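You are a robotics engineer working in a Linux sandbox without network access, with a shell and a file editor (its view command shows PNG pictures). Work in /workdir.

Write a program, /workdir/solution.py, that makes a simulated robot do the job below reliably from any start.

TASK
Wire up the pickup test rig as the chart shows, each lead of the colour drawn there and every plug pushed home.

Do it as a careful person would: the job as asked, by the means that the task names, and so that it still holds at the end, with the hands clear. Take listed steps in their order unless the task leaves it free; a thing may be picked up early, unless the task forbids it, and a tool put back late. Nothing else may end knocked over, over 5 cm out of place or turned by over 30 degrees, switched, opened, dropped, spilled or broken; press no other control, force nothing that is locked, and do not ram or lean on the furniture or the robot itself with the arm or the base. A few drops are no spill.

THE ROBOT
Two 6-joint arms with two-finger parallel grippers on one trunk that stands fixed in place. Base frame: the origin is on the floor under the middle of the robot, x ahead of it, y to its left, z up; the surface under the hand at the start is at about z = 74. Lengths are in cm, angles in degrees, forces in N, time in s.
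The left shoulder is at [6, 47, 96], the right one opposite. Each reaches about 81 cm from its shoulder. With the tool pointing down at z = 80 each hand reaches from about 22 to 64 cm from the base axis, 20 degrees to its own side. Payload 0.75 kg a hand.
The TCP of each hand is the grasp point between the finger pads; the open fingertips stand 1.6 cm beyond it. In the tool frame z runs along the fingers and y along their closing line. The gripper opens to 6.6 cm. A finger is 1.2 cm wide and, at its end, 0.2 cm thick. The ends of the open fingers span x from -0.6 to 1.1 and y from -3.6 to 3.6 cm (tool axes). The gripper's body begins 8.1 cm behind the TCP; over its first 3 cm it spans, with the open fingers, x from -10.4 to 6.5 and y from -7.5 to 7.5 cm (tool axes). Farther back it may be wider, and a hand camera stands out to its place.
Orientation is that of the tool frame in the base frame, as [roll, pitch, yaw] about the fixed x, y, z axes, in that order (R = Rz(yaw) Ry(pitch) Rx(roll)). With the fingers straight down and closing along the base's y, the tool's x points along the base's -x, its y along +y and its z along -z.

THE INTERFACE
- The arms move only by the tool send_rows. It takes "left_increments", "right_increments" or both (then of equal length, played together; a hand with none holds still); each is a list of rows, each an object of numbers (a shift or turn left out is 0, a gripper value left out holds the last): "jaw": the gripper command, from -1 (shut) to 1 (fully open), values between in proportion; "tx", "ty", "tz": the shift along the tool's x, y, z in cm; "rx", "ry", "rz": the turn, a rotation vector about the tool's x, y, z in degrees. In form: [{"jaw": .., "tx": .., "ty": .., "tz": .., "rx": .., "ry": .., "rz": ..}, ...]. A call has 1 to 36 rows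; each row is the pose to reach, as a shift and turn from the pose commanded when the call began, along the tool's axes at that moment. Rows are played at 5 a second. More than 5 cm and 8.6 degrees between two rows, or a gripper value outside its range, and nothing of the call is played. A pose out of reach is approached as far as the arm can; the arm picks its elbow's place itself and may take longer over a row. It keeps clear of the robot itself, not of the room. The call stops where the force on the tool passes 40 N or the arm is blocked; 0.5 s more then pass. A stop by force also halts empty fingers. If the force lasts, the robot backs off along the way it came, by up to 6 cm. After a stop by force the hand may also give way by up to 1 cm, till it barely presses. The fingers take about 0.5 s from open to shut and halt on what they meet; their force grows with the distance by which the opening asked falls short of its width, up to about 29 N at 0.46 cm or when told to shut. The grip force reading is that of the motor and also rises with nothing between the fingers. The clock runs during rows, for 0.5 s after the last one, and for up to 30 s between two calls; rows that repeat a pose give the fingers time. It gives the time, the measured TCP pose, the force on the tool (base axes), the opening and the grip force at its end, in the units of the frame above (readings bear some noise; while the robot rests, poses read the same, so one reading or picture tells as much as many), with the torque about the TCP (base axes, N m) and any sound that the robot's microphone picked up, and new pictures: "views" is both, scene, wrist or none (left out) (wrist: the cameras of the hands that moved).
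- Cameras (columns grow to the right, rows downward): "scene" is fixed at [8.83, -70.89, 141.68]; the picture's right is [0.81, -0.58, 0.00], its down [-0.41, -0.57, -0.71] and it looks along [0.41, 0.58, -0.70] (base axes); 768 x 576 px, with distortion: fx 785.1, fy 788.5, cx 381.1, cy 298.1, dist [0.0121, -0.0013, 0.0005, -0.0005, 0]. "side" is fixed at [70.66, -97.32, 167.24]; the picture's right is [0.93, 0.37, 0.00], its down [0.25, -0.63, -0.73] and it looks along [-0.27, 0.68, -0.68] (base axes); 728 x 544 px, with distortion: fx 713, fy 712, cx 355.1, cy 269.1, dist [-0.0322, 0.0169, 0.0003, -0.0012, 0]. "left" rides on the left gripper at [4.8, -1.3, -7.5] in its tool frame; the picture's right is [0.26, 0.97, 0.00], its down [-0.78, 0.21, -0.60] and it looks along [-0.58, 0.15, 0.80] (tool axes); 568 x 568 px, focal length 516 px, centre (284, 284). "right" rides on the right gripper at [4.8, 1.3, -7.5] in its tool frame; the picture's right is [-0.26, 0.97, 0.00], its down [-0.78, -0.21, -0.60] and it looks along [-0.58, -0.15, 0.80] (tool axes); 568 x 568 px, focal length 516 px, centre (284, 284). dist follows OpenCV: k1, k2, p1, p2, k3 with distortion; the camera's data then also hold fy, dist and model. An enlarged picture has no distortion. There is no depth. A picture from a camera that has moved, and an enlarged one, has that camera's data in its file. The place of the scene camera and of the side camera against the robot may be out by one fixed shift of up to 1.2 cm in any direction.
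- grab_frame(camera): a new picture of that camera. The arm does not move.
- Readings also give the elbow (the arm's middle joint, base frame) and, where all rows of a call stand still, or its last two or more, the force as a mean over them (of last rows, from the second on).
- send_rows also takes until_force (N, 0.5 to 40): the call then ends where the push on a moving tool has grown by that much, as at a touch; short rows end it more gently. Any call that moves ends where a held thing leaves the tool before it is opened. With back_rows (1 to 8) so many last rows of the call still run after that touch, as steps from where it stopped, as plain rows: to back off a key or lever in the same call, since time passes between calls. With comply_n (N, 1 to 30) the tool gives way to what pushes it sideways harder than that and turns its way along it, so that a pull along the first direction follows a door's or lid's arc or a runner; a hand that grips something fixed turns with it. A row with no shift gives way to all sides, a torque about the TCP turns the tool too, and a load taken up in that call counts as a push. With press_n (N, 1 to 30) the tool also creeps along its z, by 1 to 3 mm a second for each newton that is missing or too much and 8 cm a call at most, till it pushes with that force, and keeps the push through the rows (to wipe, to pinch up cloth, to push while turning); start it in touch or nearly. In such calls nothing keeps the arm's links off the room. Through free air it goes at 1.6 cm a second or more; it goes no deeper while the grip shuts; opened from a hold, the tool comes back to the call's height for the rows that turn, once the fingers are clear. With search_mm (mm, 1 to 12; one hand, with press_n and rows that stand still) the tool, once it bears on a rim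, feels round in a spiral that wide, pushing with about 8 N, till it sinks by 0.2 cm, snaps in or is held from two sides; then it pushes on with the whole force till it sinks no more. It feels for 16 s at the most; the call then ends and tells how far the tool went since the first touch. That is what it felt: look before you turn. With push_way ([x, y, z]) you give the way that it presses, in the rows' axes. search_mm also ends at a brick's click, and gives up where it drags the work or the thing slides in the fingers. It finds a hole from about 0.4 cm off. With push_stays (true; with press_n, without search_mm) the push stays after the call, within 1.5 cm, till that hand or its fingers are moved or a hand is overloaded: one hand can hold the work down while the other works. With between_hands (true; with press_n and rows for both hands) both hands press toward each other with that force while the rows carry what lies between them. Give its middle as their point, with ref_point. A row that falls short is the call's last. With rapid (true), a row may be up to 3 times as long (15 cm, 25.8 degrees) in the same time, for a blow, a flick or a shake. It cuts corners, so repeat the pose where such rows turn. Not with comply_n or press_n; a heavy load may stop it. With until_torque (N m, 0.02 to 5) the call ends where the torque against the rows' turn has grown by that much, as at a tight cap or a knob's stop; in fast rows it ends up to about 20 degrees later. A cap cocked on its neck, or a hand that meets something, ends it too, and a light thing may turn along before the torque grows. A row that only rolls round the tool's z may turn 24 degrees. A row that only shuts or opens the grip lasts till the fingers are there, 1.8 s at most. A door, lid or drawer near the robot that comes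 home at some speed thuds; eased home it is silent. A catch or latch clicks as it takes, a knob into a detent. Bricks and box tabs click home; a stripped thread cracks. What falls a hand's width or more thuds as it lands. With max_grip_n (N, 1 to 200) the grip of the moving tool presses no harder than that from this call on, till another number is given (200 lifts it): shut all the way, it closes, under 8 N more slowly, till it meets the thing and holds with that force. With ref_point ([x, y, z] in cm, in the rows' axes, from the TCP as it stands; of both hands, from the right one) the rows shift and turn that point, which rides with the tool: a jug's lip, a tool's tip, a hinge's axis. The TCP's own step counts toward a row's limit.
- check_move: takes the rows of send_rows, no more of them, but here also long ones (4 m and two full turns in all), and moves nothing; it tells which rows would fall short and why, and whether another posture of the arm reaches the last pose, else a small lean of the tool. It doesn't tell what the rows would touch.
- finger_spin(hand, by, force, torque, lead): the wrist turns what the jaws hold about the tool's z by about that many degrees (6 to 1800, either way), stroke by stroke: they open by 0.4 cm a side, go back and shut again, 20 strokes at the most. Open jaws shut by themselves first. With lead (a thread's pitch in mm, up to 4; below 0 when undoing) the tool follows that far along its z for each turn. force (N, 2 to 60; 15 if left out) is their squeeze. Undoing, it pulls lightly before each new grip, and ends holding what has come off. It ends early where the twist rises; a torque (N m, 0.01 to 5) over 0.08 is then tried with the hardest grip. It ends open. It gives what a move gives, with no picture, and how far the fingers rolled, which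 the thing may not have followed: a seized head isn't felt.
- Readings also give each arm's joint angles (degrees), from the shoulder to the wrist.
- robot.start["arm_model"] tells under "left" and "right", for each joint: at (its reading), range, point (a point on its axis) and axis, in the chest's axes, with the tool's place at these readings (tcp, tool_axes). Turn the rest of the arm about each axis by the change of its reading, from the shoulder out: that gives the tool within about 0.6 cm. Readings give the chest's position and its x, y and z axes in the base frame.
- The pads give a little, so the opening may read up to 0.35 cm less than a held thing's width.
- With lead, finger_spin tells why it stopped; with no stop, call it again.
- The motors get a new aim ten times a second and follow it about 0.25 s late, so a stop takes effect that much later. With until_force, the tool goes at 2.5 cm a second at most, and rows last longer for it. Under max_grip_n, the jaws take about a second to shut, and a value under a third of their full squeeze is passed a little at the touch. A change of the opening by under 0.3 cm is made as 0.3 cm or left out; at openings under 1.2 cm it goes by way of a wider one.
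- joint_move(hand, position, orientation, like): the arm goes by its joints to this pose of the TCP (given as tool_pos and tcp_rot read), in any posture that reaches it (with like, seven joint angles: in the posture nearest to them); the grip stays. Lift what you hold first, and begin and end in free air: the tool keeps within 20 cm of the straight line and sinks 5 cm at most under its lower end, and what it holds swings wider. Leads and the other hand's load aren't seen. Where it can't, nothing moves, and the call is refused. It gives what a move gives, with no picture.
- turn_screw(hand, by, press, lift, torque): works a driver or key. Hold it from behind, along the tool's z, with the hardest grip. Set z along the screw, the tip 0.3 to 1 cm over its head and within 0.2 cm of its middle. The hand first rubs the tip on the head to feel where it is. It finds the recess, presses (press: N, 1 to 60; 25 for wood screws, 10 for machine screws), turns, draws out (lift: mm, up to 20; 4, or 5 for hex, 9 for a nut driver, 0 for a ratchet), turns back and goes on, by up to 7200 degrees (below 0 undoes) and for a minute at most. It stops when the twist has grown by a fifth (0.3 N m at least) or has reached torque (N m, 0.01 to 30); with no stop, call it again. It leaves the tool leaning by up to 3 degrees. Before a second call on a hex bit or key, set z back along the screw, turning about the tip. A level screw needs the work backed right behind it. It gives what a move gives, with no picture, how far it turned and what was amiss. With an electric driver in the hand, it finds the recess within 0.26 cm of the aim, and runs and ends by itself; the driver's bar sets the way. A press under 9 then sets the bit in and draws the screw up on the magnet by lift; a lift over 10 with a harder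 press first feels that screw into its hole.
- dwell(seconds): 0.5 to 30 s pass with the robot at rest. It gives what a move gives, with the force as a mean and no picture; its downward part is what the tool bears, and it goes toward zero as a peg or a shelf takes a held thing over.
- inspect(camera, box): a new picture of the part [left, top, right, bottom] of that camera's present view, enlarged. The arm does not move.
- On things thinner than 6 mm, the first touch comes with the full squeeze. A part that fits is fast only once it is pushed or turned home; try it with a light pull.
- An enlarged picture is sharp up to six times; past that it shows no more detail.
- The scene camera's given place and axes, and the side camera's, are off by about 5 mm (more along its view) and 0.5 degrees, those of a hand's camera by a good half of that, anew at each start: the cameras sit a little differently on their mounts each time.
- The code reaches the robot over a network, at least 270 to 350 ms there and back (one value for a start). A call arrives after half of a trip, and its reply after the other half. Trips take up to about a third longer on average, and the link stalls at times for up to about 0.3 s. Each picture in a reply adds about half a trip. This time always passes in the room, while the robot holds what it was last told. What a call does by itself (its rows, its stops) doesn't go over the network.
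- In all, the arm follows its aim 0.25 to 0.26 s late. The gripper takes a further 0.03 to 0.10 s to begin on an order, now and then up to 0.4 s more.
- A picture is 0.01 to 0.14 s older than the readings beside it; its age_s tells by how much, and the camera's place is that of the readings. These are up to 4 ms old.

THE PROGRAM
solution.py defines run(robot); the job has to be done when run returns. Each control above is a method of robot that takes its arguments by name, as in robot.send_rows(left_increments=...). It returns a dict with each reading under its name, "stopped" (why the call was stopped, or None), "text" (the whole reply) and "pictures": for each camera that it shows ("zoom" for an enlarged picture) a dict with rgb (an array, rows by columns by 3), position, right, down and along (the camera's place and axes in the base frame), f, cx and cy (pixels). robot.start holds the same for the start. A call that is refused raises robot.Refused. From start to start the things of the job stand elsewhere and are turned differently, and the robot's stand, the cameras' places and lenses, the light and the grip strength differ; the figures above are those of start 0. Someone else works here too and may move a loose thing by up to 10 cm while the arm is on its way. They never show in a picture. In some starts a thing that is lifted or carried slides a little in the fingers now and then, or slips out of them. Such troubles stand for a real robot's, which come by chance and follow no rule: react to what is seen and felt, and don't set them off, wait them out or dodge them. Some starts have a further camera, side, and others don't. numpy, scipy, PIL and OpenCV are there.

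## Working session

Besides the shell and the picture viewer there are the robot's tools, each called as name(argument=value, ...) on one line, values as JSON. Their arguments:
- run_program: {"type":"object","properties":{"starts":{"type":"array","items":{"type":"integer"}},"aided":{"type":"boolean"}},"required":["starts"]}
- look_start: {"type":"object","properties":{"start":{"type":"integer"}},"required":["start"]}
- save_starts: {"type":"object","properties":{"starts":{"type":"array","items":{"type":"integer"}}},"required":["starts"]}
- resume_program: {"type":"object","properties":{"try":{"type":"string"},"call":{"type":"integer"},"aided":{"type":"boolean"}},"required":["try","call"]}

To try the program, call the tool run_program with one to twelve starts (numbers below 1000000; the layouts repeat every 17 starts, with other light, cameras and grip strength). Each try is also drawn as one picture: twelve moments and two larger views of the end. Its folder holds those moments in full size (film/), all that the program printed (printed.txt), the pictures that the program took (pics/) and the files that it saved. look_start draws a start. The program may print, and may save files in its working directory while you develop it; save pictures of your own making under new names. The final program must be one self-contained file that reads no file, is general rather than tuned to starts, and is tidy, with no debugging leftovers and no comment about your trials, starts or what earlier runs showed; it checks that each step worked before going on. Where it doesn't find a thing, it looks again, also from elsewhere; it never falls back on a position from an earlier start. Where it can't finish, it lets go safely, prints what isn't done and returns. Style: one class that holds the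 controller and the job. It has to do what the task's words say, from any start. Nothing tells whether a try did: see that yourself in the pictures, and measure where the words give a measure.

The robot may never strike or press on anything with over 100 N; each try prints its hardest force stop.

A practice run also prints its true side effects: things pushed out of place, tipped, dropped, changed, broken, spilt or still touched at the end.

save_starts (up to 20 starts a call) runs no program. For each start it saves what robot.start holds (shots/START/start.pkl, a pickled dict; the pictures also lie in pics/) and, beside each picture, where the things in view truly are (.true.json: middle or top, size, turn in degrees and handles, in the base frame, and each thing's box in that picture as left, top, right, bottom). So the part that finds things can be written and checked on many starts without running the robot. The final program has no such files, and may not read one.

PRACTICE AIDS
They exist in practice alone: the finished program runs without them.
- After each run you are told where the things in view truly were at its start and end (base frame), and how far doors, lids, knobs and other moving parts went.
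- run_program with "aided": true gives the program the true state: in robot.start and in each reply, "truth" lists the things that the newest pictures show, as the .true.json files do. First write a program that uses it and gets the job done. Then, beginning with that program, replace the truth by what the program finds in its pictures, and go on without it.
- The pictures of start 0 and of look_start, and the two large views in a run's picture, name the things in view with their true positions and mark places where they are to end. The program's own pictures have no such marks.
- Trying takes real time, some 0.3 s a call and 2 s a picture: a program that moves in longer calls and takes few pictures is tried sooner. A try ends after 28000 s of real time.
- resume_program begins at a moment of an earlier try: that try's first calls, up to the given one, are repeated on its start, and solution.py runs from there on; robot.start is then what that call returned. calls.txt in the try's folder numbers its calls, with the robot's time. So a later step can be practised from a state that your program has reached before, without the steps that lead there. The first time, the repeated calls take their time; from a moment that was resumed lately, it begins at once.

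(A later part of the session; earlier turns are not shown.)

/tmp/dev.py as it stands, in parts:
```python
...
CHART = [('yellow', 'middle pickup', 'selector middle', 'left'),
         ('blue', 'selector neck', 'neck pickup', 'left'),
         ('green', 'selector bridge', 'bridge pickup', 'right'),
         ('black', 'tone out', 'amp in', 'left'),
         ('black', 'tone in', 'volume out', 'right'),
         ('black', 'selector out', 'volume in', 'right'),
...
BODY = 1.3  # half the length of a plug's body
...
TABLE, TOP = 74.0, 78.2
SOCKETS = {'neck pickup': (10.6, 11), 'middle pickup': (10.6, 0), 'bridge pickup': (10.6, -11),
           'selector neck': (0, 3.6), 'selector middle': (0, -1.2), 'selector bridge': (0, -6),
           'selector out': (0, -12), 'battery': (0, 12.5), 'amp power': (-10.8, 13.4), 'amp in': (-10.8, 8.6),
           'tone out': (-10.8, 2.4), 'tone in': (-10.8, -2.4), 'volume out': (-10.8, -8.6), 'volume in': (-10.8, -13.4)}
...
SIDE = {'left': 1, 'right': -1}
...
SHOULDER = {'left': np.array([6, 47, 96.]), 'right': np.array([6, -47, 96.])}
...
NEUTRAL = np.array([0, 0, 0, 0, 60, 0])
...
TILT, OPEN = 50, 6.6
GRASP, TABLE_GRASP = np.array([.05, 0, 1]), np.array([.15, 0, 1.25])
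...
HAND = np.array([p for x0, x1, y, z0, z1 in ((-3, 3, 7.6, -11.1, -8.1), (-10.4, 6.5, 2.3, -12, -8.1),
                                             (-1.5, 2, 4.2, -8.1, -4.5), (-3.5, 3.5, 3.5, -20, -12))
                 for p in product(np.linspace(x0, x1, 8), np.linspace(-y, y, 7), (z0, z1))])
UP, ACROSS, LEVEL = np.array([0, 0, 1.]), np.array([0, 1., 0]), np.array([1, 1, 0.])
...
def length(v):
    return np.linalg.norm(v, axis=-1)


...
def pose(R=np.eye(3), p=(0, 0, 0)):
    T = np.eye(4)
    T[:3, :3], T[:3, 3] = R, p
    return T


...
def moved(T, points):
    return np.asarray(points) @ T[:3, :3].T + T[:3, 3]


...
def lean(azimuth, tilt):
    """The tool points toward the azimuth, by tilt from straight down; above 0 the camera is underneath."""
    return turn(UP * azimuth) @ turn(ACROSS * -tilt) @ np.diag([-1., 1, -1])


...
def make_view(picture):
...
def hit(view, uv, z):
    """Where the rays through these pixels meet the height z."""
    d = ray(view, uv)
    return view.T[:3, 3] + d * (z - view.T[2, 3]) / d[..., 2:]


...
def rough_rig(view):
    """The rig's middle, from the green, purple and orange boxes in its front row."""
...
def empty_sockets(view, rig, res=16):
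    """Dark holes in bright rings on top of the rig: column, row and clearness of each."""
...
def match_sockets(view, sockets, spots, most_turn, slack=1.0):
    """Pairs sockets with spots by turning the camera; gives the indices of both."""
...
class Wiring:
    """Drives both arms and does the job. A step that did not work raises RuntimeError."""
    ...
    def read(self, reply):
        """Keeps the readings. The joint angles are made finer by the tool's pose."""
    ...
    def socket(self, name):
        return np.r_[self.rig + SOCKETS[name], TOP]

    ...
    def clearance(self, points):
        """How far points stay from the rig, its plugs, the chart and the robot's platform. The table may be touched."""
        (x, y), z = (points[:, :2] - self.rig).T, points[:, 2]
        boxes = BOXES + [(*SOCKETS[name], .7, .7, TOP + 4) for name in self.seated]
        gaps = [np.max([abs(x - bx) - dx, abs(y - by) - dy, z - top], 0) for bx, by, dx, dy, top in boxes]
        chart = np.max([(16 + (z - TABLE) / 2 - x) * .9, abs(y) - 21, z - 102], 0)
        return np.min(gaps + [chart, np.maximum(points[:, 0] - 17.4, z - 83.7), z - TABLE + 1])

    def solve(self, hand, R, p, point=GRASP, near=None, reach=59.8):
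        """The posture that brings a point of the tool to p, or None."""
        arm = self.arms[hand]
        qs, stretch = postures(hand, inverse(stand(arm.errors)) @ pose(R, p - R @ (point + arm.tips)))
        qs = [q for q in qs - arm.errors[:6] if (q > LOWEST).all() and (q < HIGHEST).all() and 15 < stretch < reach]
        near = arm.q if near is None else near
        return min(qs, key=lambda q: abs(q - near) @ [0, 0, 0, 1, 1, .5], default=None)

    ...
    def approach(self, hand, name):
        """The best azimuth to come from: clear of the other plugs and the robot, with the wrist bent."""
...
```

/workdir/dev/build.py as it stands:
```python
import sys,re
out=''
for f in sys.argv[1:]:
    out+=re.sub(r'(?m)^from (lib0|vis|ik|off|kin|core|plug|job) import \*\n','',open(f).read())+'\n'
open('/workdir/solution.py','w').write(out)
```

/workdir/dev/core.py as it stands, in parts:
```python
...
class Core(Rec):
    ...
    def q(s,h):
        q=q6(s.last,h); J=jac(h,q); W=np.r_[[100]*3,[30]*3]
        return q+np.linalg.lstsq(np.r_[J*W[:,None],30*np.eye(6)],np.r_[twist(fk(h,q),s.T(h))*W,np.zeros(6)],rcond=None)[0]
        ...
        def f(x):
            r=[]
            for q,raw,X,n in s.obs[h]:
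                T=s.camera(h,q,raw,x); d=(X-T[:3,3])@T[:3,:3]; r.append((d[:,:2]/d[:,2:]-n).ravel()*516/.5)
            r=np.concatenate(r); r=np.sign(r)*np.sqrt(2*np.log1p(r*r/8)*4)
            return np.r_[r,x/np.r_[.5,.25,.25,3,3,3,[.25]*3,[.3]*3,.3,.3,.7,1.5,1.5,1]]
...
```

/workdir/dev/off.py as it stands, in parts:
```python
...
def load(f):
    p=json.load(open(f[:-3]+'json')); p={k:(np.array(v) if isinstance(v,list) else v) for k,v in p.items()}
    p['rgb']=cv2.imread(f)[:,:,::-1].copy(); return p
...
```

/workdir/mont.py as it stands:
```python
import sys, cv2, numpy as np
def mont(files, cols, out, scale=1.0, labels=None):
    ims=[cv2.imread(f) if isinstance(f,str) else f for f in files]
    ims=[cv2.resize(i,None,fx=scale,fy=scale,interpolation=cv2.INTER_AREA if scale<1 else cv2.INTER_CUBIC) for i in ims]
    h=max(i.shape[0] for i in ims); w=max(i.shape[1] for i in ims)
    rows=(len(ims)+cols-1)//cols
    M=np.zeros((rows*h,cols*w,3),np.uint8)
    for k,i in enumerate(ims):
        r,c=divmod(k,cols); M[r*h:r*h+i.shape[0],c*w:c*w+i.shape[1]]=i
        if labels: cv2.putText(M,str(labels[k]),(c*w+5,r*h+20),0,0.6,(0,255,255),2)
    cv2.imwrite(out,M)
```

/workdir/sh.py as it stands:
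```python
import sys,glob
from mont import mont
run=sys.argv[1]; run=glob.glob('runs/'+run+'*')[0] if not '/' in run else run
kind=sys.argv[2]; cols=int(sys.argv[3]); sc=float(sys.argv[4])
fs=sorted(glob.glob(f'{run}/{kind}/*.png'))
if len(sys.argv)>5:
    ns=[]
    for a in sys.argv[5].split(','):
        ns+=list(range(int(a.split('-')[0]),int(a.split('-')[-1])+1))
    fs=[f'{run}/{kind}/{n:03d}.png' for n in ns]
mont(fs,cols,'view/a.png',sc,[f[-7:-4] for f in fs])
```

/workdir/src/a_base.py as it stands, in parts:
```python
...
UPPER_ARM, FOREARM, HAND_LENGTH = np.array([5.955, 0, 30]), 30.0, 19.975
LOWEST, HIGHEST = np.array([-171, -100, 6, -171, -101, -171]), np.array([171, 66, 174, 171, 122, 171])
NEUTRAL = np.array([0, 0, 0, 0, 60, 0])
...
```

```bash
            say('  try', loc(aim - hole)[:2], 'got', loc(p - hole))  #dev
            if .07 < hole[2] - p[2] < .22:
                self.press(hand, p, tip, self.tool(hand)[:3, :3], -5 * UP)
            self.check_plug(hand)
            if hole[2] - self.at(hand, tip)[2] >= .22:
                return np.r_[self.at(hand, tip)[:2], hole[2]]
            odds *= 1 - .85 * np.exp(-(length((cells - p) * LEVEL) / .11) ** 4)
            drift = drift + (aim - p) * LEVEL * max(.3, 1 / (k + 2))
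        return None

    def press(self, hand, hole, point, R, force):
        """Pushes with this force over the hole, with a slow to and fro that gets the joints past their friction."""
        q = self.solve(hand, R, np.r_[hole[:2], self.at(hand, point)[2]], point, reach=59.98)
        if q is not None:
            rest = q + sag(hand, q) + self.arms[hand].bias + strain(hand, q, point, force)
            swing = (DOWNWARD * FRICTION + strain(hand, q, point, 4 * R[:, 2])) * -np.sign(force[2])
            self.steer(hand, [rest + swing * k for k in (-.5, -1, -1, -.3, .3, .6, .8, 1)])
            say('   press', -force[2], 'tilt', tilt_of(-UP @ R), self.loc(self.at(hand, point) - hole), 'F', self.loc(np.array(self.reading[hand + '_contact_force'])), self.arms[hand].width)  #dev

    def push(self, hand, hole, point, R, pushes, enough=np.inf):
        """Goes through the pushes till the plug snaps in or the point is deep enough. Tells whether it did."""
        for force, rock, aside in pushes:
            self.press(hand, hole, point, R @ turn(ACROSS * rock), R[:, 1] * aside - UP * force)
            if self.snapped:
                self.press(hand, hole, point, R, -12 * UP)
                return True
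            if hole[2] - self.at(hand, point)[2] > enough:
                return True
        return False

    def draw_out(self, hand, hole, tip, R):
        for force in (3, 6, 9, 12):
            if self.at(hand, tip)[2] < hole[2] + .2:
                self.press(hand, hole, tip, R, UP * force)

    def push_by_sleeve(self, hand, hole, R):
        """Takes the plug by its sleeve, so that the fingertips bear on the end of its body, and pushes."""
        height = 2 * BODY + .95
        for _ in range(3):
            self.grip(hand, 2)
            self.goto(hand, R, hole + UP * (height + .5), CORNER, pace=1.5)
            self.settle(hand, hole + UP * height, CORNER, .1)
            width = self.grip(hand, 0)
            say('  sleeve', height, width, self.look(hand).n)  #dev
            if .4 < width < .8:
                with suppress(RuntimeError):
                    self.push(hand, hole, CORNER, R, SLEEVE_PUSHES)
                return self.ease(hand)
            height += .45 if width > .8 else -.55

    def leave_plug(self, hand, R):
        self.grip(hand, 2.2)
        self.shift(hand, UP * 4 - unit(R[:, 2] * LEVEL) * 4, pace=2)

    def plug_in(self, lead, name):
        """The worker puts its plug into this socket, while the helper keeps the rest of the lead out of the way."""
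        hand, helper, colour, socket = lead.worker, OTHER[lead.worker], lead.colour, self.socket(name)
        azimuth = self.approach(hand, name)
        via = [socket + UP * (24 if self.cord_hand else 12)]
        paths = {hand: self.path(hand, self.upright(hand, azimuth), socket + UP * 7, via=via)}
        if self.cord_hand:
            p = self.within_reach(helper, cord_frame(helper), socket + heading(-105 * SIDE[hand]) * 9 + UP * 19, PINCH)
            paths[helper] = self.path(helper, cord_frame(helper), p, PINCH, [p + UP * 10])
        self.travel(paths)
        if self.cord_hand:
            self.check_cord(helper, colour)
        self.snapped = False
        for _ in range(3):
            tip = self.find_tip(hand, colour, socket, azimuth)
            hole = self.find_hole(hand, socket, tip, azimuth)
            if hole is not None:
                R = self.tool(hand)[:3, :3]
                if self.push(hand, hole, tip, R, FIRST_PUSHES, PIN[colour] - .8):
                    break
                self.draw_out(hand, hole, tip, R)
            say('  NO ENTRY' if hole is None else '  SHALLOW')  #dev
            self.shift(hand, UP * 3)
        else:
            self.badly_held = True
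            raise RuntimeError(f'the plug does not go into {name}')
        with suppress(RuntimeError):
            self.snapped or self.push(hand, hole, tip, R, BODY_PUSHES)
        self.ease(hand)
        R = lean(azimuth, TILT)
        for _ in range(2):
            if not self.snapped:
                self.push_by_sleeve(hand, hole, R)
        self.leave_plug(hand, R)
        if not self.snapped:
            column = grid(hole + UP * 2, (.3, .3, 1), .15)
            if not find_plugs([self.look(hand)], colour, column, [-UP], .35, np.array([UP, R[:, 1]])):
                raise RuntimeError(f'the plug fell out of {name}')
            self.proud[name] = hand, hole
            say('NO SNAP', name)  #dev
        self.seated.append(name)
        back = -heading(azimuth)
        if self.cord_hand:
            self.goto(hand, R, socket + UP * 13 + back * 10)
        else:
            self.goto(hand, R, socket + UP * 28 + back * 12, via=[socket + UP * 12 + back * 10])

    # ------------------------------------------------------------ the job

    def free(self, lead):
        return [name for name in lead.sockets if name not in self.seated]

    def next_step(self, lead):
        """Does what has to come next, by what the hands hold."""
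        worker, helper = lead.worker, OTHER[lead.worker]
        say(' step', lead.colour, self.free(lead), 'holds', self.holds(worker), self.holds(helper), 'cord', self.cord_hand, 'call', self.calls, 't', self.reading['time']); self.dump(lead)  #dev
        if self.holds(helper):
            if not self.holds(worker):
                self.take_plug(worker, lead.colour, self.lift_lead(helper), 6)
            self.let_down(helper)
        elif not self.holds(worker):
            {helper: self.take_from_helper, worker: self.pass_to_helper, None: self.fetch}[self.cord_hand](lead)
        elif self.badly_held and self.cord_hand:
            self.let_down(worker)
        elif self.badly_held:
            self.pass_to_helper(lead)
        elif len(self.free(lead)) == 2 and not self.cord_hand:
            lead.carried = True
            self.hand_cord(lead)
        else:
            self.plug_in(lead, self.free(lead)[0])

    def regroup(self, lead):
        """After a step went wrong: finds out what the hands hold, and gets the empty ones out of the way."""
        for hand in SIDE:
            if hand == self.cord_hand and self.pinches(hand, lead.colour):
                continue
            if self.holds(hand):
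                self.shift(hand, UP * max(TOP + 8 - self.at(hand)[2], .5), pace=2)
            else:
                self.withdraw(hand)

    def put_down(self, lead):
        """Lays down what the hands still hold of a lead that could not be put in."""
        for hand in SIDE:
            with suppress(RuntimeError, self.robot.Refused):
                if self.holds(hand) or hand == self.cord_hand:
                    p = np.r_[self.at(hand)[:2], TOP + 6]
                    if len(self.free(lead)) == 2 and not (self.cord_hand and self.holds(hand)):
                        p = np.r_[self.rig + (0, 30 * SIDE[hand]), TABLE + 3]
                    self.goto(hand, lean(FACING[hand], 20), p, via=[(*p[:2], self.at(hand)[2])], turned_at=.5)
            with suppress(RuntimeError, self.robot.Refused):
                self.withdraw(hand)

    def wire(self, colour, first, second, side):
        """Puts in one lead. The worker does the plugging; it is the hand on the lead's side if that reaches well."""
        far = {hand: max(length((self.socket(name) - SHOULDER[hand]) * LEVEL) for name in (first, second))
               for hand in SIDE}
        lead = SimpleNamespace(colour=colour, sockets=(first, second), side=side, carried=False,
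                               worker=side if far[side] < 71.5 else min(far, key=far.get))
        lead = self.resumed(lead)  #dev
        troubles, self.tried = 0, []
        say('==', lead, 't', self.reading['time'])  #dev
        while self.free(lead):
            try:
                self.next_step(lead)
            except (RuntimeError, self.robot.Refused) as trouble:
                print(f'{colour} lead: {trouble}')
                say('FAIL', trouble, 'call', self.calls, [arm.width for arm in self.arms.values()]); self.shot()  #dev
                troubles += 1
                with suppress(RuntimeError, self.robot.Refused):
                    self.regroup(lead)
                if troubles == 8:
                    return self.put_down(lead)
        self.shot()  #dev

    def check_rig(self):
        """Looks for sockets that have lost their plug, and pushes again on plugs that have not snapped in."""
        sightings = dict.fromkeys(self.seated, 0)
        for view in self.views_round(np.r_[self.rig, TOP]):
            spots = empty_sockets(view, self.rig)
            places = hit(view, spots[spots[:, 2] > 2.5, :2], TOP)
            for name in sightings:
                sightings[name] += (length(places - self.socket(name)) < .5).any()
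        say('check', sightings)  #dev
        self.seated = [name for name in self.seated if sightings[name] < 2]
        for name in [name for name in self.seated if name in self.proud]:
            hand, hole = self.proud[name]
            R, self.snapped = lean(self.approach(hand, name), TILT), False
            self.goto(hand, R, hole + UP * 8, CORNER, [hole + UP * 24], NEUTRAL, .7, width=2)
            self.push_by_sleeve(hand, hole, R)
            self.leave_plug(hand, R)
            self.withdraw(hand)
            if self.snapped:
                del self.proud[name]

    def work(self):
        try:
            self.prepare()
            for _ in range(2):
                for lead in CHART:
                    self.wire(*lead)
                self.check_rig()
                if len(self.seated) == len(SOCKETS) and not self.proud:
                    break
        except (RuntimeError, self.robot.Refused) as trouble:
            print(f'stopped: {trouble}')
        for hand in SIDE:
            with suppress(RuntimeError, self.robot.Refused):
                self.withdraw(hand)
        for name in SOCKETS:
            if name not in self.seated or name in self.proud:
                print(f'not done: {name} has no plug pushed home')


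def run(robot):
    Wiring(robot).work()
E
python3 - <<'E'
s=open('a_base.py').read()
s=s.replace("from itertools import product\n","from contextlib import suppress\nfrom functools import partial\nfrom itertools import product\n")
s=s.replace("""SENSE = {""","""FACING = {'left': -70, 'right': 70}  # the azimuth in which a hand points when it works with the other one
SENSE = {""")
s=s.replace("""in a stroke
""","""in a stroke
LIKELY_ERRORS = np.array([.5, .25, .25, 3, 3, 3,  # of the joints' readings
                          .25, .25, .25, .3, .3, .3,  # of the camera's mount: turn and shift
                          .3, .3, .7, 1.5, 1.5, 1])  # of the arm's stand against the rig
STEEP = (-25, -15, -5, 5, 15)  # tilts of the tool at which its camera looks down

# Pushes on a plug: the force, by how much the hand rocks, and a force to the side.
FIRST_PUSHES = ((6, 0, 0), (9, 0, 0), (9, -3, 0), (9, 3, 0), (11, -3, 0))
BODY_PUSHES = ((12, 0, 0), (15, 0, 0), (17, -2.5, 0), (18, 0, 0), (18, 2.5, 0), (18, 0, 2), (18, 0, -2))
SLEEVE_PUSHES = ((5, 0, 0), (10, 0, 0), (15, 0, 0), (18, -2.5, 0), (21, 0, 0), (21, 2.5, 0), (21, 0, 2), (21, 0, -2))
""")
s=s.replace("TILT = 50\n","TILT, OPEN = 50, 6.6\n")
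s=s.replace('''def square_to(axis):''','''def cord_frame(hand):
    return lean(FACING[hand], 70)


def square_to(axis):''')
s+='''

def offset(x):
    return pose(turn(x[:3]), x[3:])


def stand(errors):
    """The small motion that takes an arm's own frame into that of the rig."""
    middle = pose(p=(45, 0, TOP))
    return middle @ offset(errors[12:]) @ inverse(middle)


def true_camera(hand, view, errors):
    return stand(errors) @ forward(hand, view.q + errors[:6]) @ view.mount @ offset(errors[6:12])


def row(hand, start, q):
    """The row that leads from one joint command to another."""
    step = twist(pose(), inverse(forward(hand, start)) @ forward(hand, q))
    return dict(zip(('tx', 'ty', 'tz', 'rx', 'ry', 'rz'), step.tolist()))


def rows_needed(hand, path, pace):
    """The share of a row that each step of a path takes, at this many cm to a row."""
    poses = [forward(hand, q) for q in path]
    steps = np.array([twist(A, B) for A, B in zip(poses, poses[1:])])
    return np.max([length(steps[:, :3]) / pace, length(steps[:, 3:]) / 7.5, abs(np.diff(path, axis=0)).max(1) / 12], 0)


def paced(paths, pace):
    """The hands' paths, which run in step, cut into rows that begin and end gently."""
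    paths = {hand: between(path, np.linspace(0, 1, 61), np.linspace(0, 1, len(path))) for hand, path in paths.items()}
    marks = np.r_[0, np.cumsum(np.max([rows_needed(hand, path, pace) for hand, path in paths.items()], 0) + 1e-6)]
    cuts = np.linspace(0, marks[-1], int(marks[-1]) + 2)[1:]
    if len(cuts) > 2:
        cuts = np.r_[cuts[0] / 2, cuts[:-1], (cuts[-2] + 2 * cuts[-1]) / 3, cuts[-1]]
    return {hand: between(path, cuts, marks) for hand, path in paths.items()}
'''
open('a_base.py','w').write(s)
s=open('b_vision.py').read()
s=s.replace("FLAT_AXES = np","FLAT = np.eye(3)[:2]\nFLAT_AXES = np")
open('b_vision.py','w').write(s)
E
cat > d_dev.py <<'E'


# ---- development only
import pickle, os, re, time, copy
np.set_printoptions(precision=2, suppress=True, linewidth=200)
def say(*a):
    t=re.sub(r'np\.(?:float|int)\d+\(([^)]*)\)',r'\1',' '.join(map(str,a))); t=re.sub(r'array\((\[[^]]*\])\)',r'\1',t); t=re.sub(r'(\.\d\d)\d+',r'\1',t); t=re.sub(r'(?<=\S) +',' ',t).replace('[ ','[').replace(' ,',',')
    with open('say.txt','a') as f: print(t,file=f)
class Dev(Wiring):
    STATE=('arms','rig','seated','proud','cord_hand','hang','tried','badly_held')
    SHOTS=True
    def __init__(s,robot):
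        s.log=[('start',{},s.strip(robot.start))]; s.calls=0; s.nview=0; s.nshot=0; s.fixed={}; s.lead=None; s.truth=robot.start.get('truth')
        s.loc=lambda e:e
        for h in SIDE:
            if h not in robot.start.setdefault('pictures',{}): robot.start['pictures'][h]=robot.grab_frame(camera=h)['pictures'][h]; s.calls+=1
        Wiring.__init__(s,robot)
    def strip(s,o):
        o=dict(o); o['pictures']={c:{k:v for k,v in p.items() if k!='rgb'} for c,p in o.get('pictures',{}).items()}; return o
    def call(s,name,**k):
        try: o=Wiring.call(s,name,**k)
        except s.robot.Refused as e: s.calls+=1; raise
        s.calls+=1; s.log.append((name,k,s.strip(o)))
        if o.get('truth'): s.truth=o['truth']
        if 'time' in o:
            odd=[l[:110] for l in o['text'].split('\n') if 'reach' in l or not l.startswith(('left','right','time','chest','stops so','truth'))]
            if odd and name!='joint_move': say('   TEXT',odd)
        return o
    def keep(s,v,hand):
        s.nview+=1; v.n=s.nview; v.hand=hand; os.makedirs('views',exist_ok=True)
        pickle.dump(dict(v.__dict__,rgb=None,call=s.calls,truth=s.truth),open(f'views/{v.n:03d}.pkl','wb')); cv2.imwrite(f'views/{v.n:03d}.png',v.rgb[:,:,::-1])
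    def dump(s,lead):
        d={k:getattr(s,k) for k in s.STATE}; d['arms']={h:SimpleNamespace(**dict(a.__dict__,sightings=[],mounts=a.mounts[:1]+a.mounts[-30:])) for h,a in s.arms.items()}; d['lead']=lead; d['calls']=s.calls
        os.makedirs('states',exist_ok=True); pickle.dump(d,open(f'states/{s.calls:04d}.pkl','wb'))
    def restore(s,f):
        d=pickle.load(open(f,'rb')); s.calls+=d.pop('calls'); s.__dict__.update(d); s.read(s.robot.start)
    def resumed(s,lead):
        return s.lead if s.lead is not None and s.lead.sockets==lead.sockets else lead
    def save(s): pickle.dump(s.log,open('log.pkl','wb'))
    def shot(s,p=None,half=26,cam='side'):
        if not s.SHOTS: return
        p=np.r_[s.rig,86] if p is None else p
        if cam not in s.fixed:
            try: s.fixed[cam]=make_view(s.call('grab_frame',camera=cam)['pictures'][cam])
            except s.robot.Refused: s.fixed[cam]=None
        if s.fixed[cam] is None: return s.shot(p,half,'scene')
        v=s.fixed[cam]; uv=project(v,p); r=half*v.f[0]/length(p-v.T[:3,3]); H,W=v.rgb.shape[:2]; r=min(r,H/2-1)
        uv=np.clip(uv,r,[W-r,H-r]); im=s.call('inspect',camera=cam,box=[int(x) for x in (*(uv-r),*(uv+r))])['pictures']['zoom']['rgb']
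        s.nshot+=1; os.makedirs('shots',exist_ok=True); cv2.imwrite(f'shots/{s.nshot:03d}.png',cv2.resize(im[:,:,::-1],(640,640),interpolation=cv2.INTER_AREA)); say('  shot',s.nshot)
E
cat > x_full.py <<'E'
def run(robot):
    s=Dev(robot)
    try: s.work(); say('seated',len(s.seated),s.proud,s.reading['time'])
    finally: s.save()
E
cat > build.py <<'E'
import sys,re
src=''.join(open('/workdir/src/'+f).read() for f in ('a_base.py','b_vision.py','c_class.py'))
if sys.argv[1]=='final': src=re.sub(r'(?m)^.*#dev\n','',src)
else: src+=open('/workdir/src/d_dev.py').read()+open('/workdir/src/'+sys.argv[1]).read()
open(sys.argv[2] if len(sys.argv)>2 else '/workdir/solution.py','w').write(src)
E
python3 build.py x_full.py /tmp/dev.py && python3 -c "
exec(open('/tmp/dev.py').read())"; python3 -m pyflakes /tmp/dev.py 2>&1 | head; wc -l /tmp/dev.py
```

```text
python3.13: No module named pyflakes
1503 /tmp/dev.py
```

```bash
cd /workdir; ls shots | head -30 | tr '\n' ' '; cat > src/t2.py <<'E'
exec(open('/tmp/dev.py').read())
import glob,pickle
say=lambda *a:None
st=pickle.load(open('/workdir/shots/0/start.pkl','rb'))
for d in sorted(glob.glob('/workdir/shots/*/start.pkl'),key=lambda f:int(f.split('/')[-2])):
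    o=pickle.load(open(d,'rb')); out=[]
    for cam in ('scene','side'):
        if cam not in o['pictures']: continue
        v=make_view(o['pictures'][cam]); r=rough_rig(v); sp=empty_sockets(v,r); S=np.array([(*r+p,TOP) for p in SOCKETS.values()]); I,J=match_sockets(v,S,sp,3)
        out.append((cam,r.round(1),len(I),(r+(hit(v,sp[J,:2],TOP)-S[I]).mean(0)[:2]).round(1) if len(I) else None))
    print(d.split('/')[-2],out)
R=SimpleNamespace(start=st)
for rig in [(39,-6),(41,4),(39,14),(46,14),(53,-7),(53,0),(53,14),(52,8)]:
    w=Wiring(R); w.rig=np.array(rig,float); out=[]
    for colour,a,b,side in CHART:
        far={hand:max(length((w.socket(n)-SHOULDER[hand])*LEVEL) for n in (a,b)) for hand in SIDE}; h=side if far[side]<71.5 else min(far,key=far.get)
        for n in (a,b):
            try:
                az=w.approach(h,n); q=w.solve(h,lean(az,TILT),w.socket(n)+UP*1.3,near=NEUTRAL); body=moved(pose(lean(az,TILT),w.socket(n)+UP*BODY-lean(az,TILT)@GRASP),HAND)
                out.append(f'{h[0]}{"!" if h!=side else ""}{az:.0f}/{q[4]:.0f}/{w.clearance(body):.1f}')
            except RuntimeError: out.append('XXX')
            w.seated.append(n)
    print(rig,' '.join(out))
E
python3 src/t2.py 2>&1 | sed 's/array//g' | cut -c1-230
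```

```text
0 1 10 11 12 13 14 15 16 2 3 4 5 6 7 8 9 0 [('scene', ([40.3, -7.5]), 14, ([40.4, -6.3])), ('side', ([41.3, -6.8]), 14, ([40.4, -5.7]))]
1 [('scene', ([40.3,  0.5]), 14, ([40.4, -0.8])), ('side', ([42. , -1.5]), 14, ([40.9, -0.6]))]
2 [('scene', ([51.3, -1.5]), 13, ([51.8, -0.1])), ('side', ([52.6, -1. ]), 10, ([51.8, -2. ]))]
3 [('scene', ([46. , 10.2]), 13, ([46.4, 10.1])), ('side', ([46., 14.]), 9, ([46.5, 12.2]))]
4 [('scene', ([42. ,  4.2]), 14, ([42.4,  5.9])), ('side', ([40.6,  3.2]), 14, ([42.3,  2.4]))]
5 [('scene', ([51.8, -1.5]), 13, ([51.6, -1.2])), ('side', ([51.6, -0.2]), 14, ([51.7, -1.2]))]
6 [('scene', ([46.6,  9.5]), 13, ([47. ,  8.4])), ('side', ([45.8,  8.8]), 13, ([46.2,  7.8]))]
7 [('scene', ([50.8,  8.8]), 14, ([51.4,  9.9])), ('side', ([50.8,  9.2]), 13, ([51. ,  8.3]))]
8 [('scene', ([41.3, -0.5]), 14, ([41.4,  0.9])), ('side', ([41.8, -1.5]), 14, ([41.4, -2.6]))]
9 [('scene', ([49.8, -2.2]), 14, ([49.9, -1.2])), ('side', ([50.8, -1. ]), 14, ([50.6, -2. ]))]
10 [('scene', ([45.3,  2.2]), 14, ([45.4,  3.7])), ('side', ([46.3,  3. ]), 13, ([46. ,  2.3]))]
11 [('scene', ([50.6, -0.8]), 11, ([52.1, -3.1])), ('side', ([50.6, -2.5]), 14, ([51. , -1.3]))]
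12 [('scene', ([51., 10.]), 14, ([51.2,  8.9])), ('side', ([51. ,  9.5]), 14, ([50.1,  8.8]))]
13 [('scene', ([46.6,  5.8]), 13, ([47.1,  7.5])), ('side', ([46. ,  4.2]), 14, ([45.7,  3.6]))]
14 [('scene', ([41.3, -2.2]), 13, ([41.4, -4.7])), ('side', ([41.6, -2. ]), 14, ([40.5, -1.1]))]
15 [('scene', ([49.8,  8. ]), 8, ([50.8,  8.8])), ('side', ([51. ,  8.5]), 14, ([50.8,  7.7]))]
16 [('scene', ([45.8,  1. ]), 14, ([45.7,  2.2])), ('side', ([46.3,  4. ]), 14, ([45.8,  3.3]))]
(39, -6) l-81/34/1.6 l-29/30/2.2 l-26/30/2.2 l-74/30/2.3 r77/-33/2.2 r65/31/2.5 l-96/30/2.2 l-93/-32/3.3 r95/-38/2.2 r96/43/3.3 r71/-36/3.3 r96/46/3.3 l-81/31/3.3 l-96/-37/3.3
(41, 4) l-73/30/2.2 l-82/30/2.2 l-78/31/2.2 l-65/30/2.5 r82/30/2.2 r71/30/2.4 l-89/-34/2.2 l-80/-36/3.3 r94/31/2.2 r90/-33/3.3 r78/31/3.3 r87/-35/3.3 l-71/-34/3.3 l-81/-40/3.3
(39, 14) l-67/30/2.2 l-76/-34/2.2 l-72/-36/2.2 l-57/-33/2.7 r29/31/2.2 r79/32/2.3 l-94/43/2.2 l-93/47/3.3 r99/30/2.2 r97/30/3.3 r86/30/3.3 r95/31/3.3 l-57/-38/3.3 l-96/51/3.3
(46, 14) l-63/30/2.2 l-71/31/2.2 l-66/-32/2.2 l-53/30/2.8 r84/33/2.2 r70/32/2.5 l-71/-35/2.2 l-65/-39/2.6 r34/31/3.3 r31/30/3.3 r81/30/3.3 r28/30/3.3 l-57/-35/3.3 l-54/-42/3.3
(53, -7) r!60/30/2.2 r!70/30/2.2 l-77/34/2.2 l-62/33/2.5 r66/30/2.2 r57/31/2.7 l-85/30/2.2 l-81/30/3.3 r76/-31/2.2 r71/-33/2.7 r61/30/3.3 r66/-35/3.3 l-71/30/3.3 l-78/30/3.3
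(53, 0) XXX l-76/33/2.2 l-73/31/2.2 l-62/33/2.5 r71/30/2.2 r62/33/2.5 l-81/30/2.2 l-77/31/3.2 r81/30/2.2 r77/31/3.2 r67/30/3.3 r73/-33/3.3 l-66/30/3.3 l-73/-33/3.3
(53, 14) l-60/32/2.2 l-66/30/2.2 l-62/30/2.2 l-56/35/2.7 l!-10/30/2.0 l!-57/29/0.7 l-70/-34/2.2 l-64/-36/2.6 r28/34/3.3 r25/30/3.3 r76/33/3.3 r83/30/3.3 l-54/-32/3.3 l-53/-36/3.3
(52, 8) l-65/34/2.2 l-71/30/2.2 l-68/30/2.2 l-56/30/2.7 r77/33/2.2 r63/33/2.5 l-76/-32/2.2 l-71/-34/2.6 r26/30/3.3 r83/30/3.3 r73/30/3.3 r80/30/3.3 l-60/31/3.3 l-66/-36/3.3
```

```bash
cd /workdir/src; sed -i 's/np.array(\[171, 66, 174, 171, 122, 171\])/np.array([171, 67.5, 174, 171, 122, 171])/' a_base.py; python3 build.py x_full.py
```

```text
(no output)
```

run_program(starts=[19,27], aided=true)

```text
start 19: the program ran to its end; ended at 2433 s after 923 calls; force stops 5, the hardest at 59 N; side effects: tr volume lead is still touched; tr tone lead is still touched; picture: runs/029_start19/film.png
truly, at the start (base frame, cm): blue lead middle [68.8, 31.9, 74.3]; blue plug middle [71.7, 22.8, 74.6], turned 141.0 degrees; blue plug middle [67.7, 22.4, 74.6], turned 52.0 degrees; yellow lead middle [55.7, 32.6, 74.3]; yellow plug middle [56.8, 22.6, 74.6], turned 35.0 degrees; yellow plug middle [52.3, 24.2, 74.6], turned 132.0 degrees; red lead middle [48.3, 30.3, 74.3]; red plug middle [49.7, 21.4, 74.6], turned 144.0 degrees; red plug middle [45.6, 21.1, 74.6], turned 31.0 degrees; black lead middle [34.4, 31.6, 74.3]; black plug middle [37.0, 22.3, 74.6], turned 142.0 degrees; black plug middle [33.0, 22.1, 74.6], turned 123.0 degrees; green lead middle [61.6, -37.1, 74.3]; green plug middle [62.3, -27.6, 74.6], turned 56.0 degrees; green plug middle [58.4, -28.2, 74.6], turned 144.0 degrees; black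 lead middle [50.8, -34.9, 74.3]
truly, at the end (base frame, cm): blue lead middle [60.4, 8.8, 82.1]; blue plug middle [61.7, 9.5, 79.3], turned 119.0 degrees; blue plug middle [53.8, 8.3, 78.9], turned -17.0 degrees; yellow lead middle [53.9, 1.2, 84.1]; yellow plug middle [61.7, -1.5, 79.3], turned -21.0 degrees; yellow plug middle [51.1, -2.7, 79.3], turned -128.0 degrees; red lead middle [44.1, 13.2, 85.4]; red plug middle [51.1, 10.9, 79.6], turned 110.0 degrees; red plug middle [40.3, 11.9, 79.5], turned -58.0 degrees; black lead middle [41.5, 7.2, 84.7]; black plug middle [40.3, 0.9, 79.3], turned 96.0 degrees; black plug middle [40.3, 7.1, 79.3], turned -30.0 degrees; green lead middle [60.1, -10.8, 82.0]; green plug middle [61.7, -12.5, 79.3], turned 57.0 degrees; green plug middle [51.1, -7.5, 79.3], turned 69.0 degrees; black lead middle [36.9, -12.4, 85.6]
yellow lead: the right hand holds no plug
yellow lead: the right hand holds no plug
yellow lead: the right hand holds no plug
yellow lead: the right hand holds no plug
yellow lead: the right hand holds no plug
yellow lead: the right hand holds no plug
yellow lead: the right hand holds no plug
yellow lead: the right hand holds no plug
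yellow lead: stopped in row 5 (left hand): the force on the tool passed its limit at 40 N (the readings are from after the stop); the commanded pose is now the measured one
yellow lead: the plug has turned in the fingers
yellow lead: the left hand holds no cord
yellow lead: the left hand holds no cord
yellow lead: the left hand holds no cord
yellow lead: stopped in row 6 (right hand): the force on the tool passed its limit at 40 N (the readings are from after the stop); the commanded pose is now the measured one
stopped: stopped in row 3 (right hand): the force on the tool passed its limit at 50 N (the readings are from after the stop); the commanded pose is now the measured one

start 27: the program ran to its end; ended at 1348 s after 545 calls; force stops 0; side effects: none; picture: runs/029_start27/film.png
truly, at the start (base frame, cm): blue lead middle [64.9, 39.2, 74.3]; blue plug middle [63.0, 29.9, 74.6], turned -10.0 degrees; blue plug middle [61.8, 30.8, 74.6], turned 158.0 degrees; yellow lead middle [54.3, 35.3, 74.3]; yellow plug middle [52.4, 26.1, 74.6], turned 30.0 degrees; yellow plug middle [48.8, 27.4, 74.6], turned 20.0 degrees; red lead middle [44.0, 37.1, 74.3]; red plug middle [44.4, 27.8, 74.6], turned 130.0 degrees; red plug middle [40.4, 28.5, 74.6], turned 126.0 degrees; black lead middle [33.8, 38.3, 74.3]; black plug middle [33.8, 28.7, 74.6], turned 126.0 degrees; black plug middle [29.9, 29.6, 74.6], turned 107.0 degrees; green lead middle [57.4, -32.0, 74.3]; green plug middle [60.1, -22.8, 74.6], turned 44.0 degrees; green plug middle [56.1, -22.5, 74.6], turned 131.0 degrees; black lead middle [47.7, -30.7, 74.3]
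truly, at the end (base frame, cm): blue lead middle [53.8, 12.4, 83.4]; blue plug middle [46.1, 7.1, 79.3], turned 99.0 degrees; blue plug middle [56.7, 14.5, 79.3], turned -36.0 degrees; yellow lead middle [51.2, 0.6, 87.6]; yellow plug middle [46.1, 2.3, 79.3], turned 102.0 degrees; yellow plug middle [56.7, 3.5, 79.3], turned 107.0 degrees; red lead middle [38.9, 18.3, 85.3]; red plug middle [46.1, 16.0, 79.6], turned 109.0 degrees; red plug middle [35.3, 16.9, 79.5], turned -31.0 degrees; black lead middle [36.6, 12.3, 84.8]; black plug middle [35.3, 5.9, 79.3], turned 153.0 degrees; black plug middle [35.3, 12.1, 79.3], turned -42.0 degrees; green lead middle [54.6, -5.8, 82.8]; green plug middle [46.1, -2.5, 79.3], turned 81.0 degrees; green plug middle [56.7, -7.5, 79.3], turned -139.0 degrees; black lead middle [36.0, -5.4, 83.9]
blue lead: the plug is no longer there
```

```bash
cd /workdir; sed -n 1,75p runs/029_start27/say.txt | cut -c1-220
```

```text
rig scene [46.37 4.59] 6
rig side [44.97 3.66] 13
  learn left 1 8
  learn left 2 9
  learn left 3 8
  learn left 4 8
  learn left 5 9
  learn left 6 7
tips left [0.05 -0.01 -0.2 ] errors [0.27 -0.06 -0.04 -2.86 0.96 -0.44 0.05 -0.02 0. -0.07 -0.03 0.24 -0.16 0.24 -0.22 -1.31 -0.47 -0.31]
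  learn right 9 9
  learn right 10 11
  learn right 11 6
  learn right 12 9
  learn right 13 9
  learn right 14 6
tips right [-0.01 0.03 0.07] errors [-0.34 0.01 -0.49 2.93 -0.46 -1.95 0.09 0.14 0.1 -0.24 0. 0.23 0.36 0.44 -0.63 0.2 -0.02 0.16]
rig [46.28 4.13]
== namespace(colour='yellow', sockets=('middle pickup', 'selector middle'), side='left', carried=False, worker='left') t 81.6
 step yellow ['middle pickup', 'selector middle'] holds False False cord None call 24 t 81.6
  found ['left'] [17, 18, 19] [([48.9, 28.28, 74.6 ], [-0.4, -0.91, 0. ], 0.63), ([52.5, 26.89, 74.6 ], [-0.36, -0.93, 0. ], 0.62)]
  option -9.5 [48.9 28.28 74.6 ] pick_plug left
  pick view 20 [([-0.09, 0., 0. ], 0.61)]
  pick view 21 [([0., 0.02, 0. ], 0.62)]
  closed 1.09 opening 3.4 at [0.66 -0.03 -0.1 ]
 step yellow ['middle pickup', 'selector middle'] holds True False cord None call 35 t 110.9
  hanging [22, 23] [([2.79, -0.21, 0. ], [-0.06, -0.08, -0.99], 0.77)]
  cord [0.18 1. 7.41] 0.78 [-0.05 -0.17 -0.98]
 step yellow ['middle pickup', 'selector middle'] holds True False cord right call 43 t 135.1
  approach middle pickup -70.11 41.24
  in hand 28 [0.29 0.01 1.25] was [0.41 0. 1.35] tilt 51.71 50.0 0.73
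  dry 29 [0.28 -0.16 0.83] hole [0. 0. 0.] 0.13 q [29.66 48.96 70.45 67.82 33.25 -87.98] bias [-0.06 0.27 -0.11 -0.08 0.17 0.12]
  ref 30 stroke err [0.06 -0.09 -0.22] hole [-0.04 0.06 -0.22]
  try [0. 0.] got [-0.09 -0. -0.41]
   press 6.0 tilt 51.21 [-0.01 -0. -0.78] F [-5.51 -1.31 8.7 ] 1.09
   press 12.0 tilt 51.21 [-0. 0.02 -1. ] F [-5.98 -1.96 15.9 ] 1.09
   TEXT ['heard: snap']
   press 15.0 tilt 51.21 [-0.04 0.01 -1.4 ] F [-3.36 -0.09 16.6 ] 1.09
   press 12.0 tilt 51.21 [-0.02 0.02 -1.41] F [-10.03 -3.73 17.9 ] 1.09
 step yellow ['selector middle'] holds False False cord right call 62 t 177.7
  hanging [32, 33] [([-0.78, -2.25, 0.05], [-0.09, -0.2, -0.98], 0.72)]
 step yellow ['selector middle'] holds True False cord None call 74 t 200.8
  approach selector middle -82.57 40.62
  in hand 36 [-0.01 0.07 1.02] was [-0.04 0. 1. ] tilt 50.77 50.0 0.78
  dry 37 [0.13 0.1 0.55] hole [-0.07 0.02 -0.11] 1.03 q [34.36 40.35 88.56 76.93 35.76 -104.78] bias [0.09 0.11 -0.16 0.14 -0.16 0.06]
  ref 38 stroke err [0.23 -0.09 -0.14] hole [0.27 0.03 -0.25]
  try [0. 0.] got [-0.05 0.09 -0.08]
   press 5.0 tilt 50.27 [-0.05 -0.06 -0.3 ] F [-4.35 -1.68 6.7 ] 1.12
   press 6.0 tilt 49.91 [-0.03 -0. -0.69] F [-3.51 -1.52 5.1 ] 1.12
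   press 12.0 tilt 49.91 [-0.02 0.03 -0.96] F [-5.71 -3.68 13.8 ] 1.12
   TEXT ['heard: snap']
   press 15.0 tilt 49.91 [-0.01 0.01 -1.4 ] F [-6.99 -4.07 18.1 ] 1.12
   press 12.0 tilt 49.91 [0.06 0.01 -1.42] F [-10.27 -5.43 19.6 ] 1.09
  shot 1
== namespace(colour='blue', sockets=('selector neck', 'neck pickup'), side='left', carried=False, worker='left') t 244.1
 step blue ['selector neck', 'neck pickup'] holds False False cord None call 95 t 244.1
  found ['left'] [39, 40, 41] [([61.77, 31.58, 74.6 ], [-0.14, -0.99, 0. ], 0.68), ([62.97, 30.7, 74.6 ], [-0.34, -0.94, 0. ], 0.63)]
  option -8.0 [61.77 31.58 74.6 ] pick_plug left
  pick view 42 [([-0.02, 0.11, 0. ], 0.63), ([0.76, -0.49, 0. ], 0.46)]
  pick view 43 []
FAIL the plug is no longer there call 100 [2.34, 2.94]
  shot 2
 step blue ['selector neck', 'neck pickup'] holds False False cord None call 109 t 287.5
  found ['left'] [44, 45, 46] [([61.8, 31.61, 74.6 ], [-0.13, -0.99, 0. ], 0.68), ([63., 30.68, 74.6 ], [-0.34, -0.94, 0. ], 0.64)]
  option -5.4 [63. 30.68 74.6 ] pick_plug left
  pick view 47 [([-1.25, 1., 0. ], 0.63), ([-0.05, 0.11, 0. ], 0.6)]
  pick view 48 [([0.02, -0.02, 0. ], 0.61), ([-0.84, 0.74, 0. ], 0.48), ([0.54, 1.21, 0. ], 0.47)]
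  closed 1.09 opening 2.3 at [0.95 0.08 0.21]
 step blue ['selector neck', 'neck pickup'] holds True False cord None call 121 t 319.5
  hanging [49, 50] [([2.77, 1.74, 1.34], [-0.1, 0.05, -0.99], 0.74)]
  cord [1. -0.64 7.39] 0.81 [-0.09 0.17 -0.98]
 step blue ['selector neck', 'neck pickup'] holds True False cord right call 129 t 343.5
  approach selector neck -79.27 40.78
  in hand 55 [0.2 0.01 1.57] was [0.08 0. 1.47] tilt 50.25 50.0 0.65
  dry 56 [0.24 0.04 0.32] hole [-0.02 0.07 -0.04] 0.74 q [30.11 34.82 98.6 81.73 35.1 -112.37] bias [-0.06 -0.04 -0.17 0.46 0.13 -0.1 ]
  ref 57 stroke err [0.14 0.02 -0.03] hole [-0.25 0.01 -0.07]
```

```bash
cd /workdir; sed -n 14,50p runs/029_start19/say.txt | cut -c1-240
```

```text
  learn right 14 6
tips right [0.05 0.02 0.07] errors [-0.38 -0.25 0.28 2.58 -0. -0.21 0.2 -0.04 -0.03 0.02 0.17 0. 0.09 -0. -0.28 2.4 -0.28 0.09]
rig [53.01 -1.33]
== namespace(colour='yellow', sockets=('middle pickup', 'selector middle'), side='left', carried=False, worker='right') t 83.7
 step yellow ['middle pickup', 'selector middle'] holds False False cord None call 23 t 83.7
  found ['left'] [17, 18, 19] [([54.32, 24.56, 74.6 ], [-0.12, -0.99, 0. ], 0.62), ([58.81, 23.06, 74.6 ], [-0.03, -1., 0. ], 0.6)]
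  option -7.4 [54.32 24.56 74.6 ] pick_plug left
  pick view 20 [([0.02, 0.11, 0. ], 0.61)]
  pick view 21 [([0.02, 0., 0. ], 0.62)]
  closed 1.1 opening 3.4 at [0.2 0.25 -0.12]
 step yellow ['middle pickup', 'selector middle'] holds False True cord None call 35 t 116.3
  hanging [22, 23] [([3.25, 0.2, -0.61], [-0.04, -0.06, -1. ], 0.74)]
  hanging [24, 25] [([-0.09, -0.07, 0. ], [-0.03, -0.05, -1. ], 0.74)]
 step yellow ['middle pickup', 'selector middle'] holds True False cord None call 47 t 157.0
  hanging [26, 27] []
  hanging [28, 29] [([-1.18, 1.86, 2.05], [-0.38, -0.6, -0.7 ], 0.73)]
  cord [1.08 0.68 5.86] 0.70 [-0.02 0.57 -0.82]
 step yellow ['middle pickup', 'selector middle'] holds True False cord left call 57 t 186.0
  approach middle pickup 63.40 41.57
  in hand 34 [0.07 0.03 1.02] was [0.11 -0. 1.06] tilt 49.06 50.0 0.67
  dry 35 [0.36 -0.08 0.97] hole [0. 0. 0.] 0.08 q [32.45 59.92 47.8 40.8 35.48 -59.47] bias [0.07 0.09 0.28 -0.69 -0.01 0.58]
  ref 36 stroke err [-0.05 0.07 0.02] hole [0.05 0.02 0.02]
  try [0. 0.] got [-0.06 0. -0.26]
   press 6.0 tilt 49.20 [-0.19 0.01 -0.7 ] F [-2.27 -0.29 5.6 ] 1.08
   press 12.0 tilt 49.20 [-0.24 -0.03 -0.81] F [-2.1 -1.35 15. ] 1.08
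   press 15.0 tilt 49.20 [-0.24 -0.03 -0.89] F [-6.24 2.13 18.3 ] 1.08
   press 17.0 tilt 51.70 [-0.19 -0.03 -0.94] F [-0.49 0.64 19.1 ] 1.08
   press 18.0 tilt 49.20 [-0.29 -0.04 -1.04] F [-0.99 -1.28 20.4 ] 1.08
   TEXT ['heard: snap']
   press 18.0 tilt 46.70 [-0.49 -0.04 -1.73] F [-4.48 1.31 19. ] 1.1
   press 12.0 tilt 49.20 [-0.36 -0.04 -1.75] F [-17.36 5.44 21.2 ] 1.08
 step yellow ['selector middle'] holds False False cord left call 79 t 238.5
  hanging [38, 39] []
  hanging [40, 41] []
  hanging [42, 43] [([2.51, 0.77, 1.64], [0.68, -0.37, -0.63], 0.65)]
FAIL the right hand holds no plug call 92 [0.13, 0.0]
  shot 1
```

```bash
cd /workdir; python3 sh.py runs/029_start19 views 5 0.55 24-31,35,36,38-43,44-47; sed -n 7,8p runs/029_start19/say.txt; sed -n 1,1p runs/029_start19/say.txt
```

```text
  learn left 6 5
tips left [-0.07 0.05 -0.15] errors [0.05 -0.16 -0.79 -1.21 -3.31 3.76 -0.07 -0.28 -0.21 -0.34 0.21 -0.39 0.06 0.4 -0.25 -0.39 1.58 -0.67]
rig scene [52.62 0.25] 14
```

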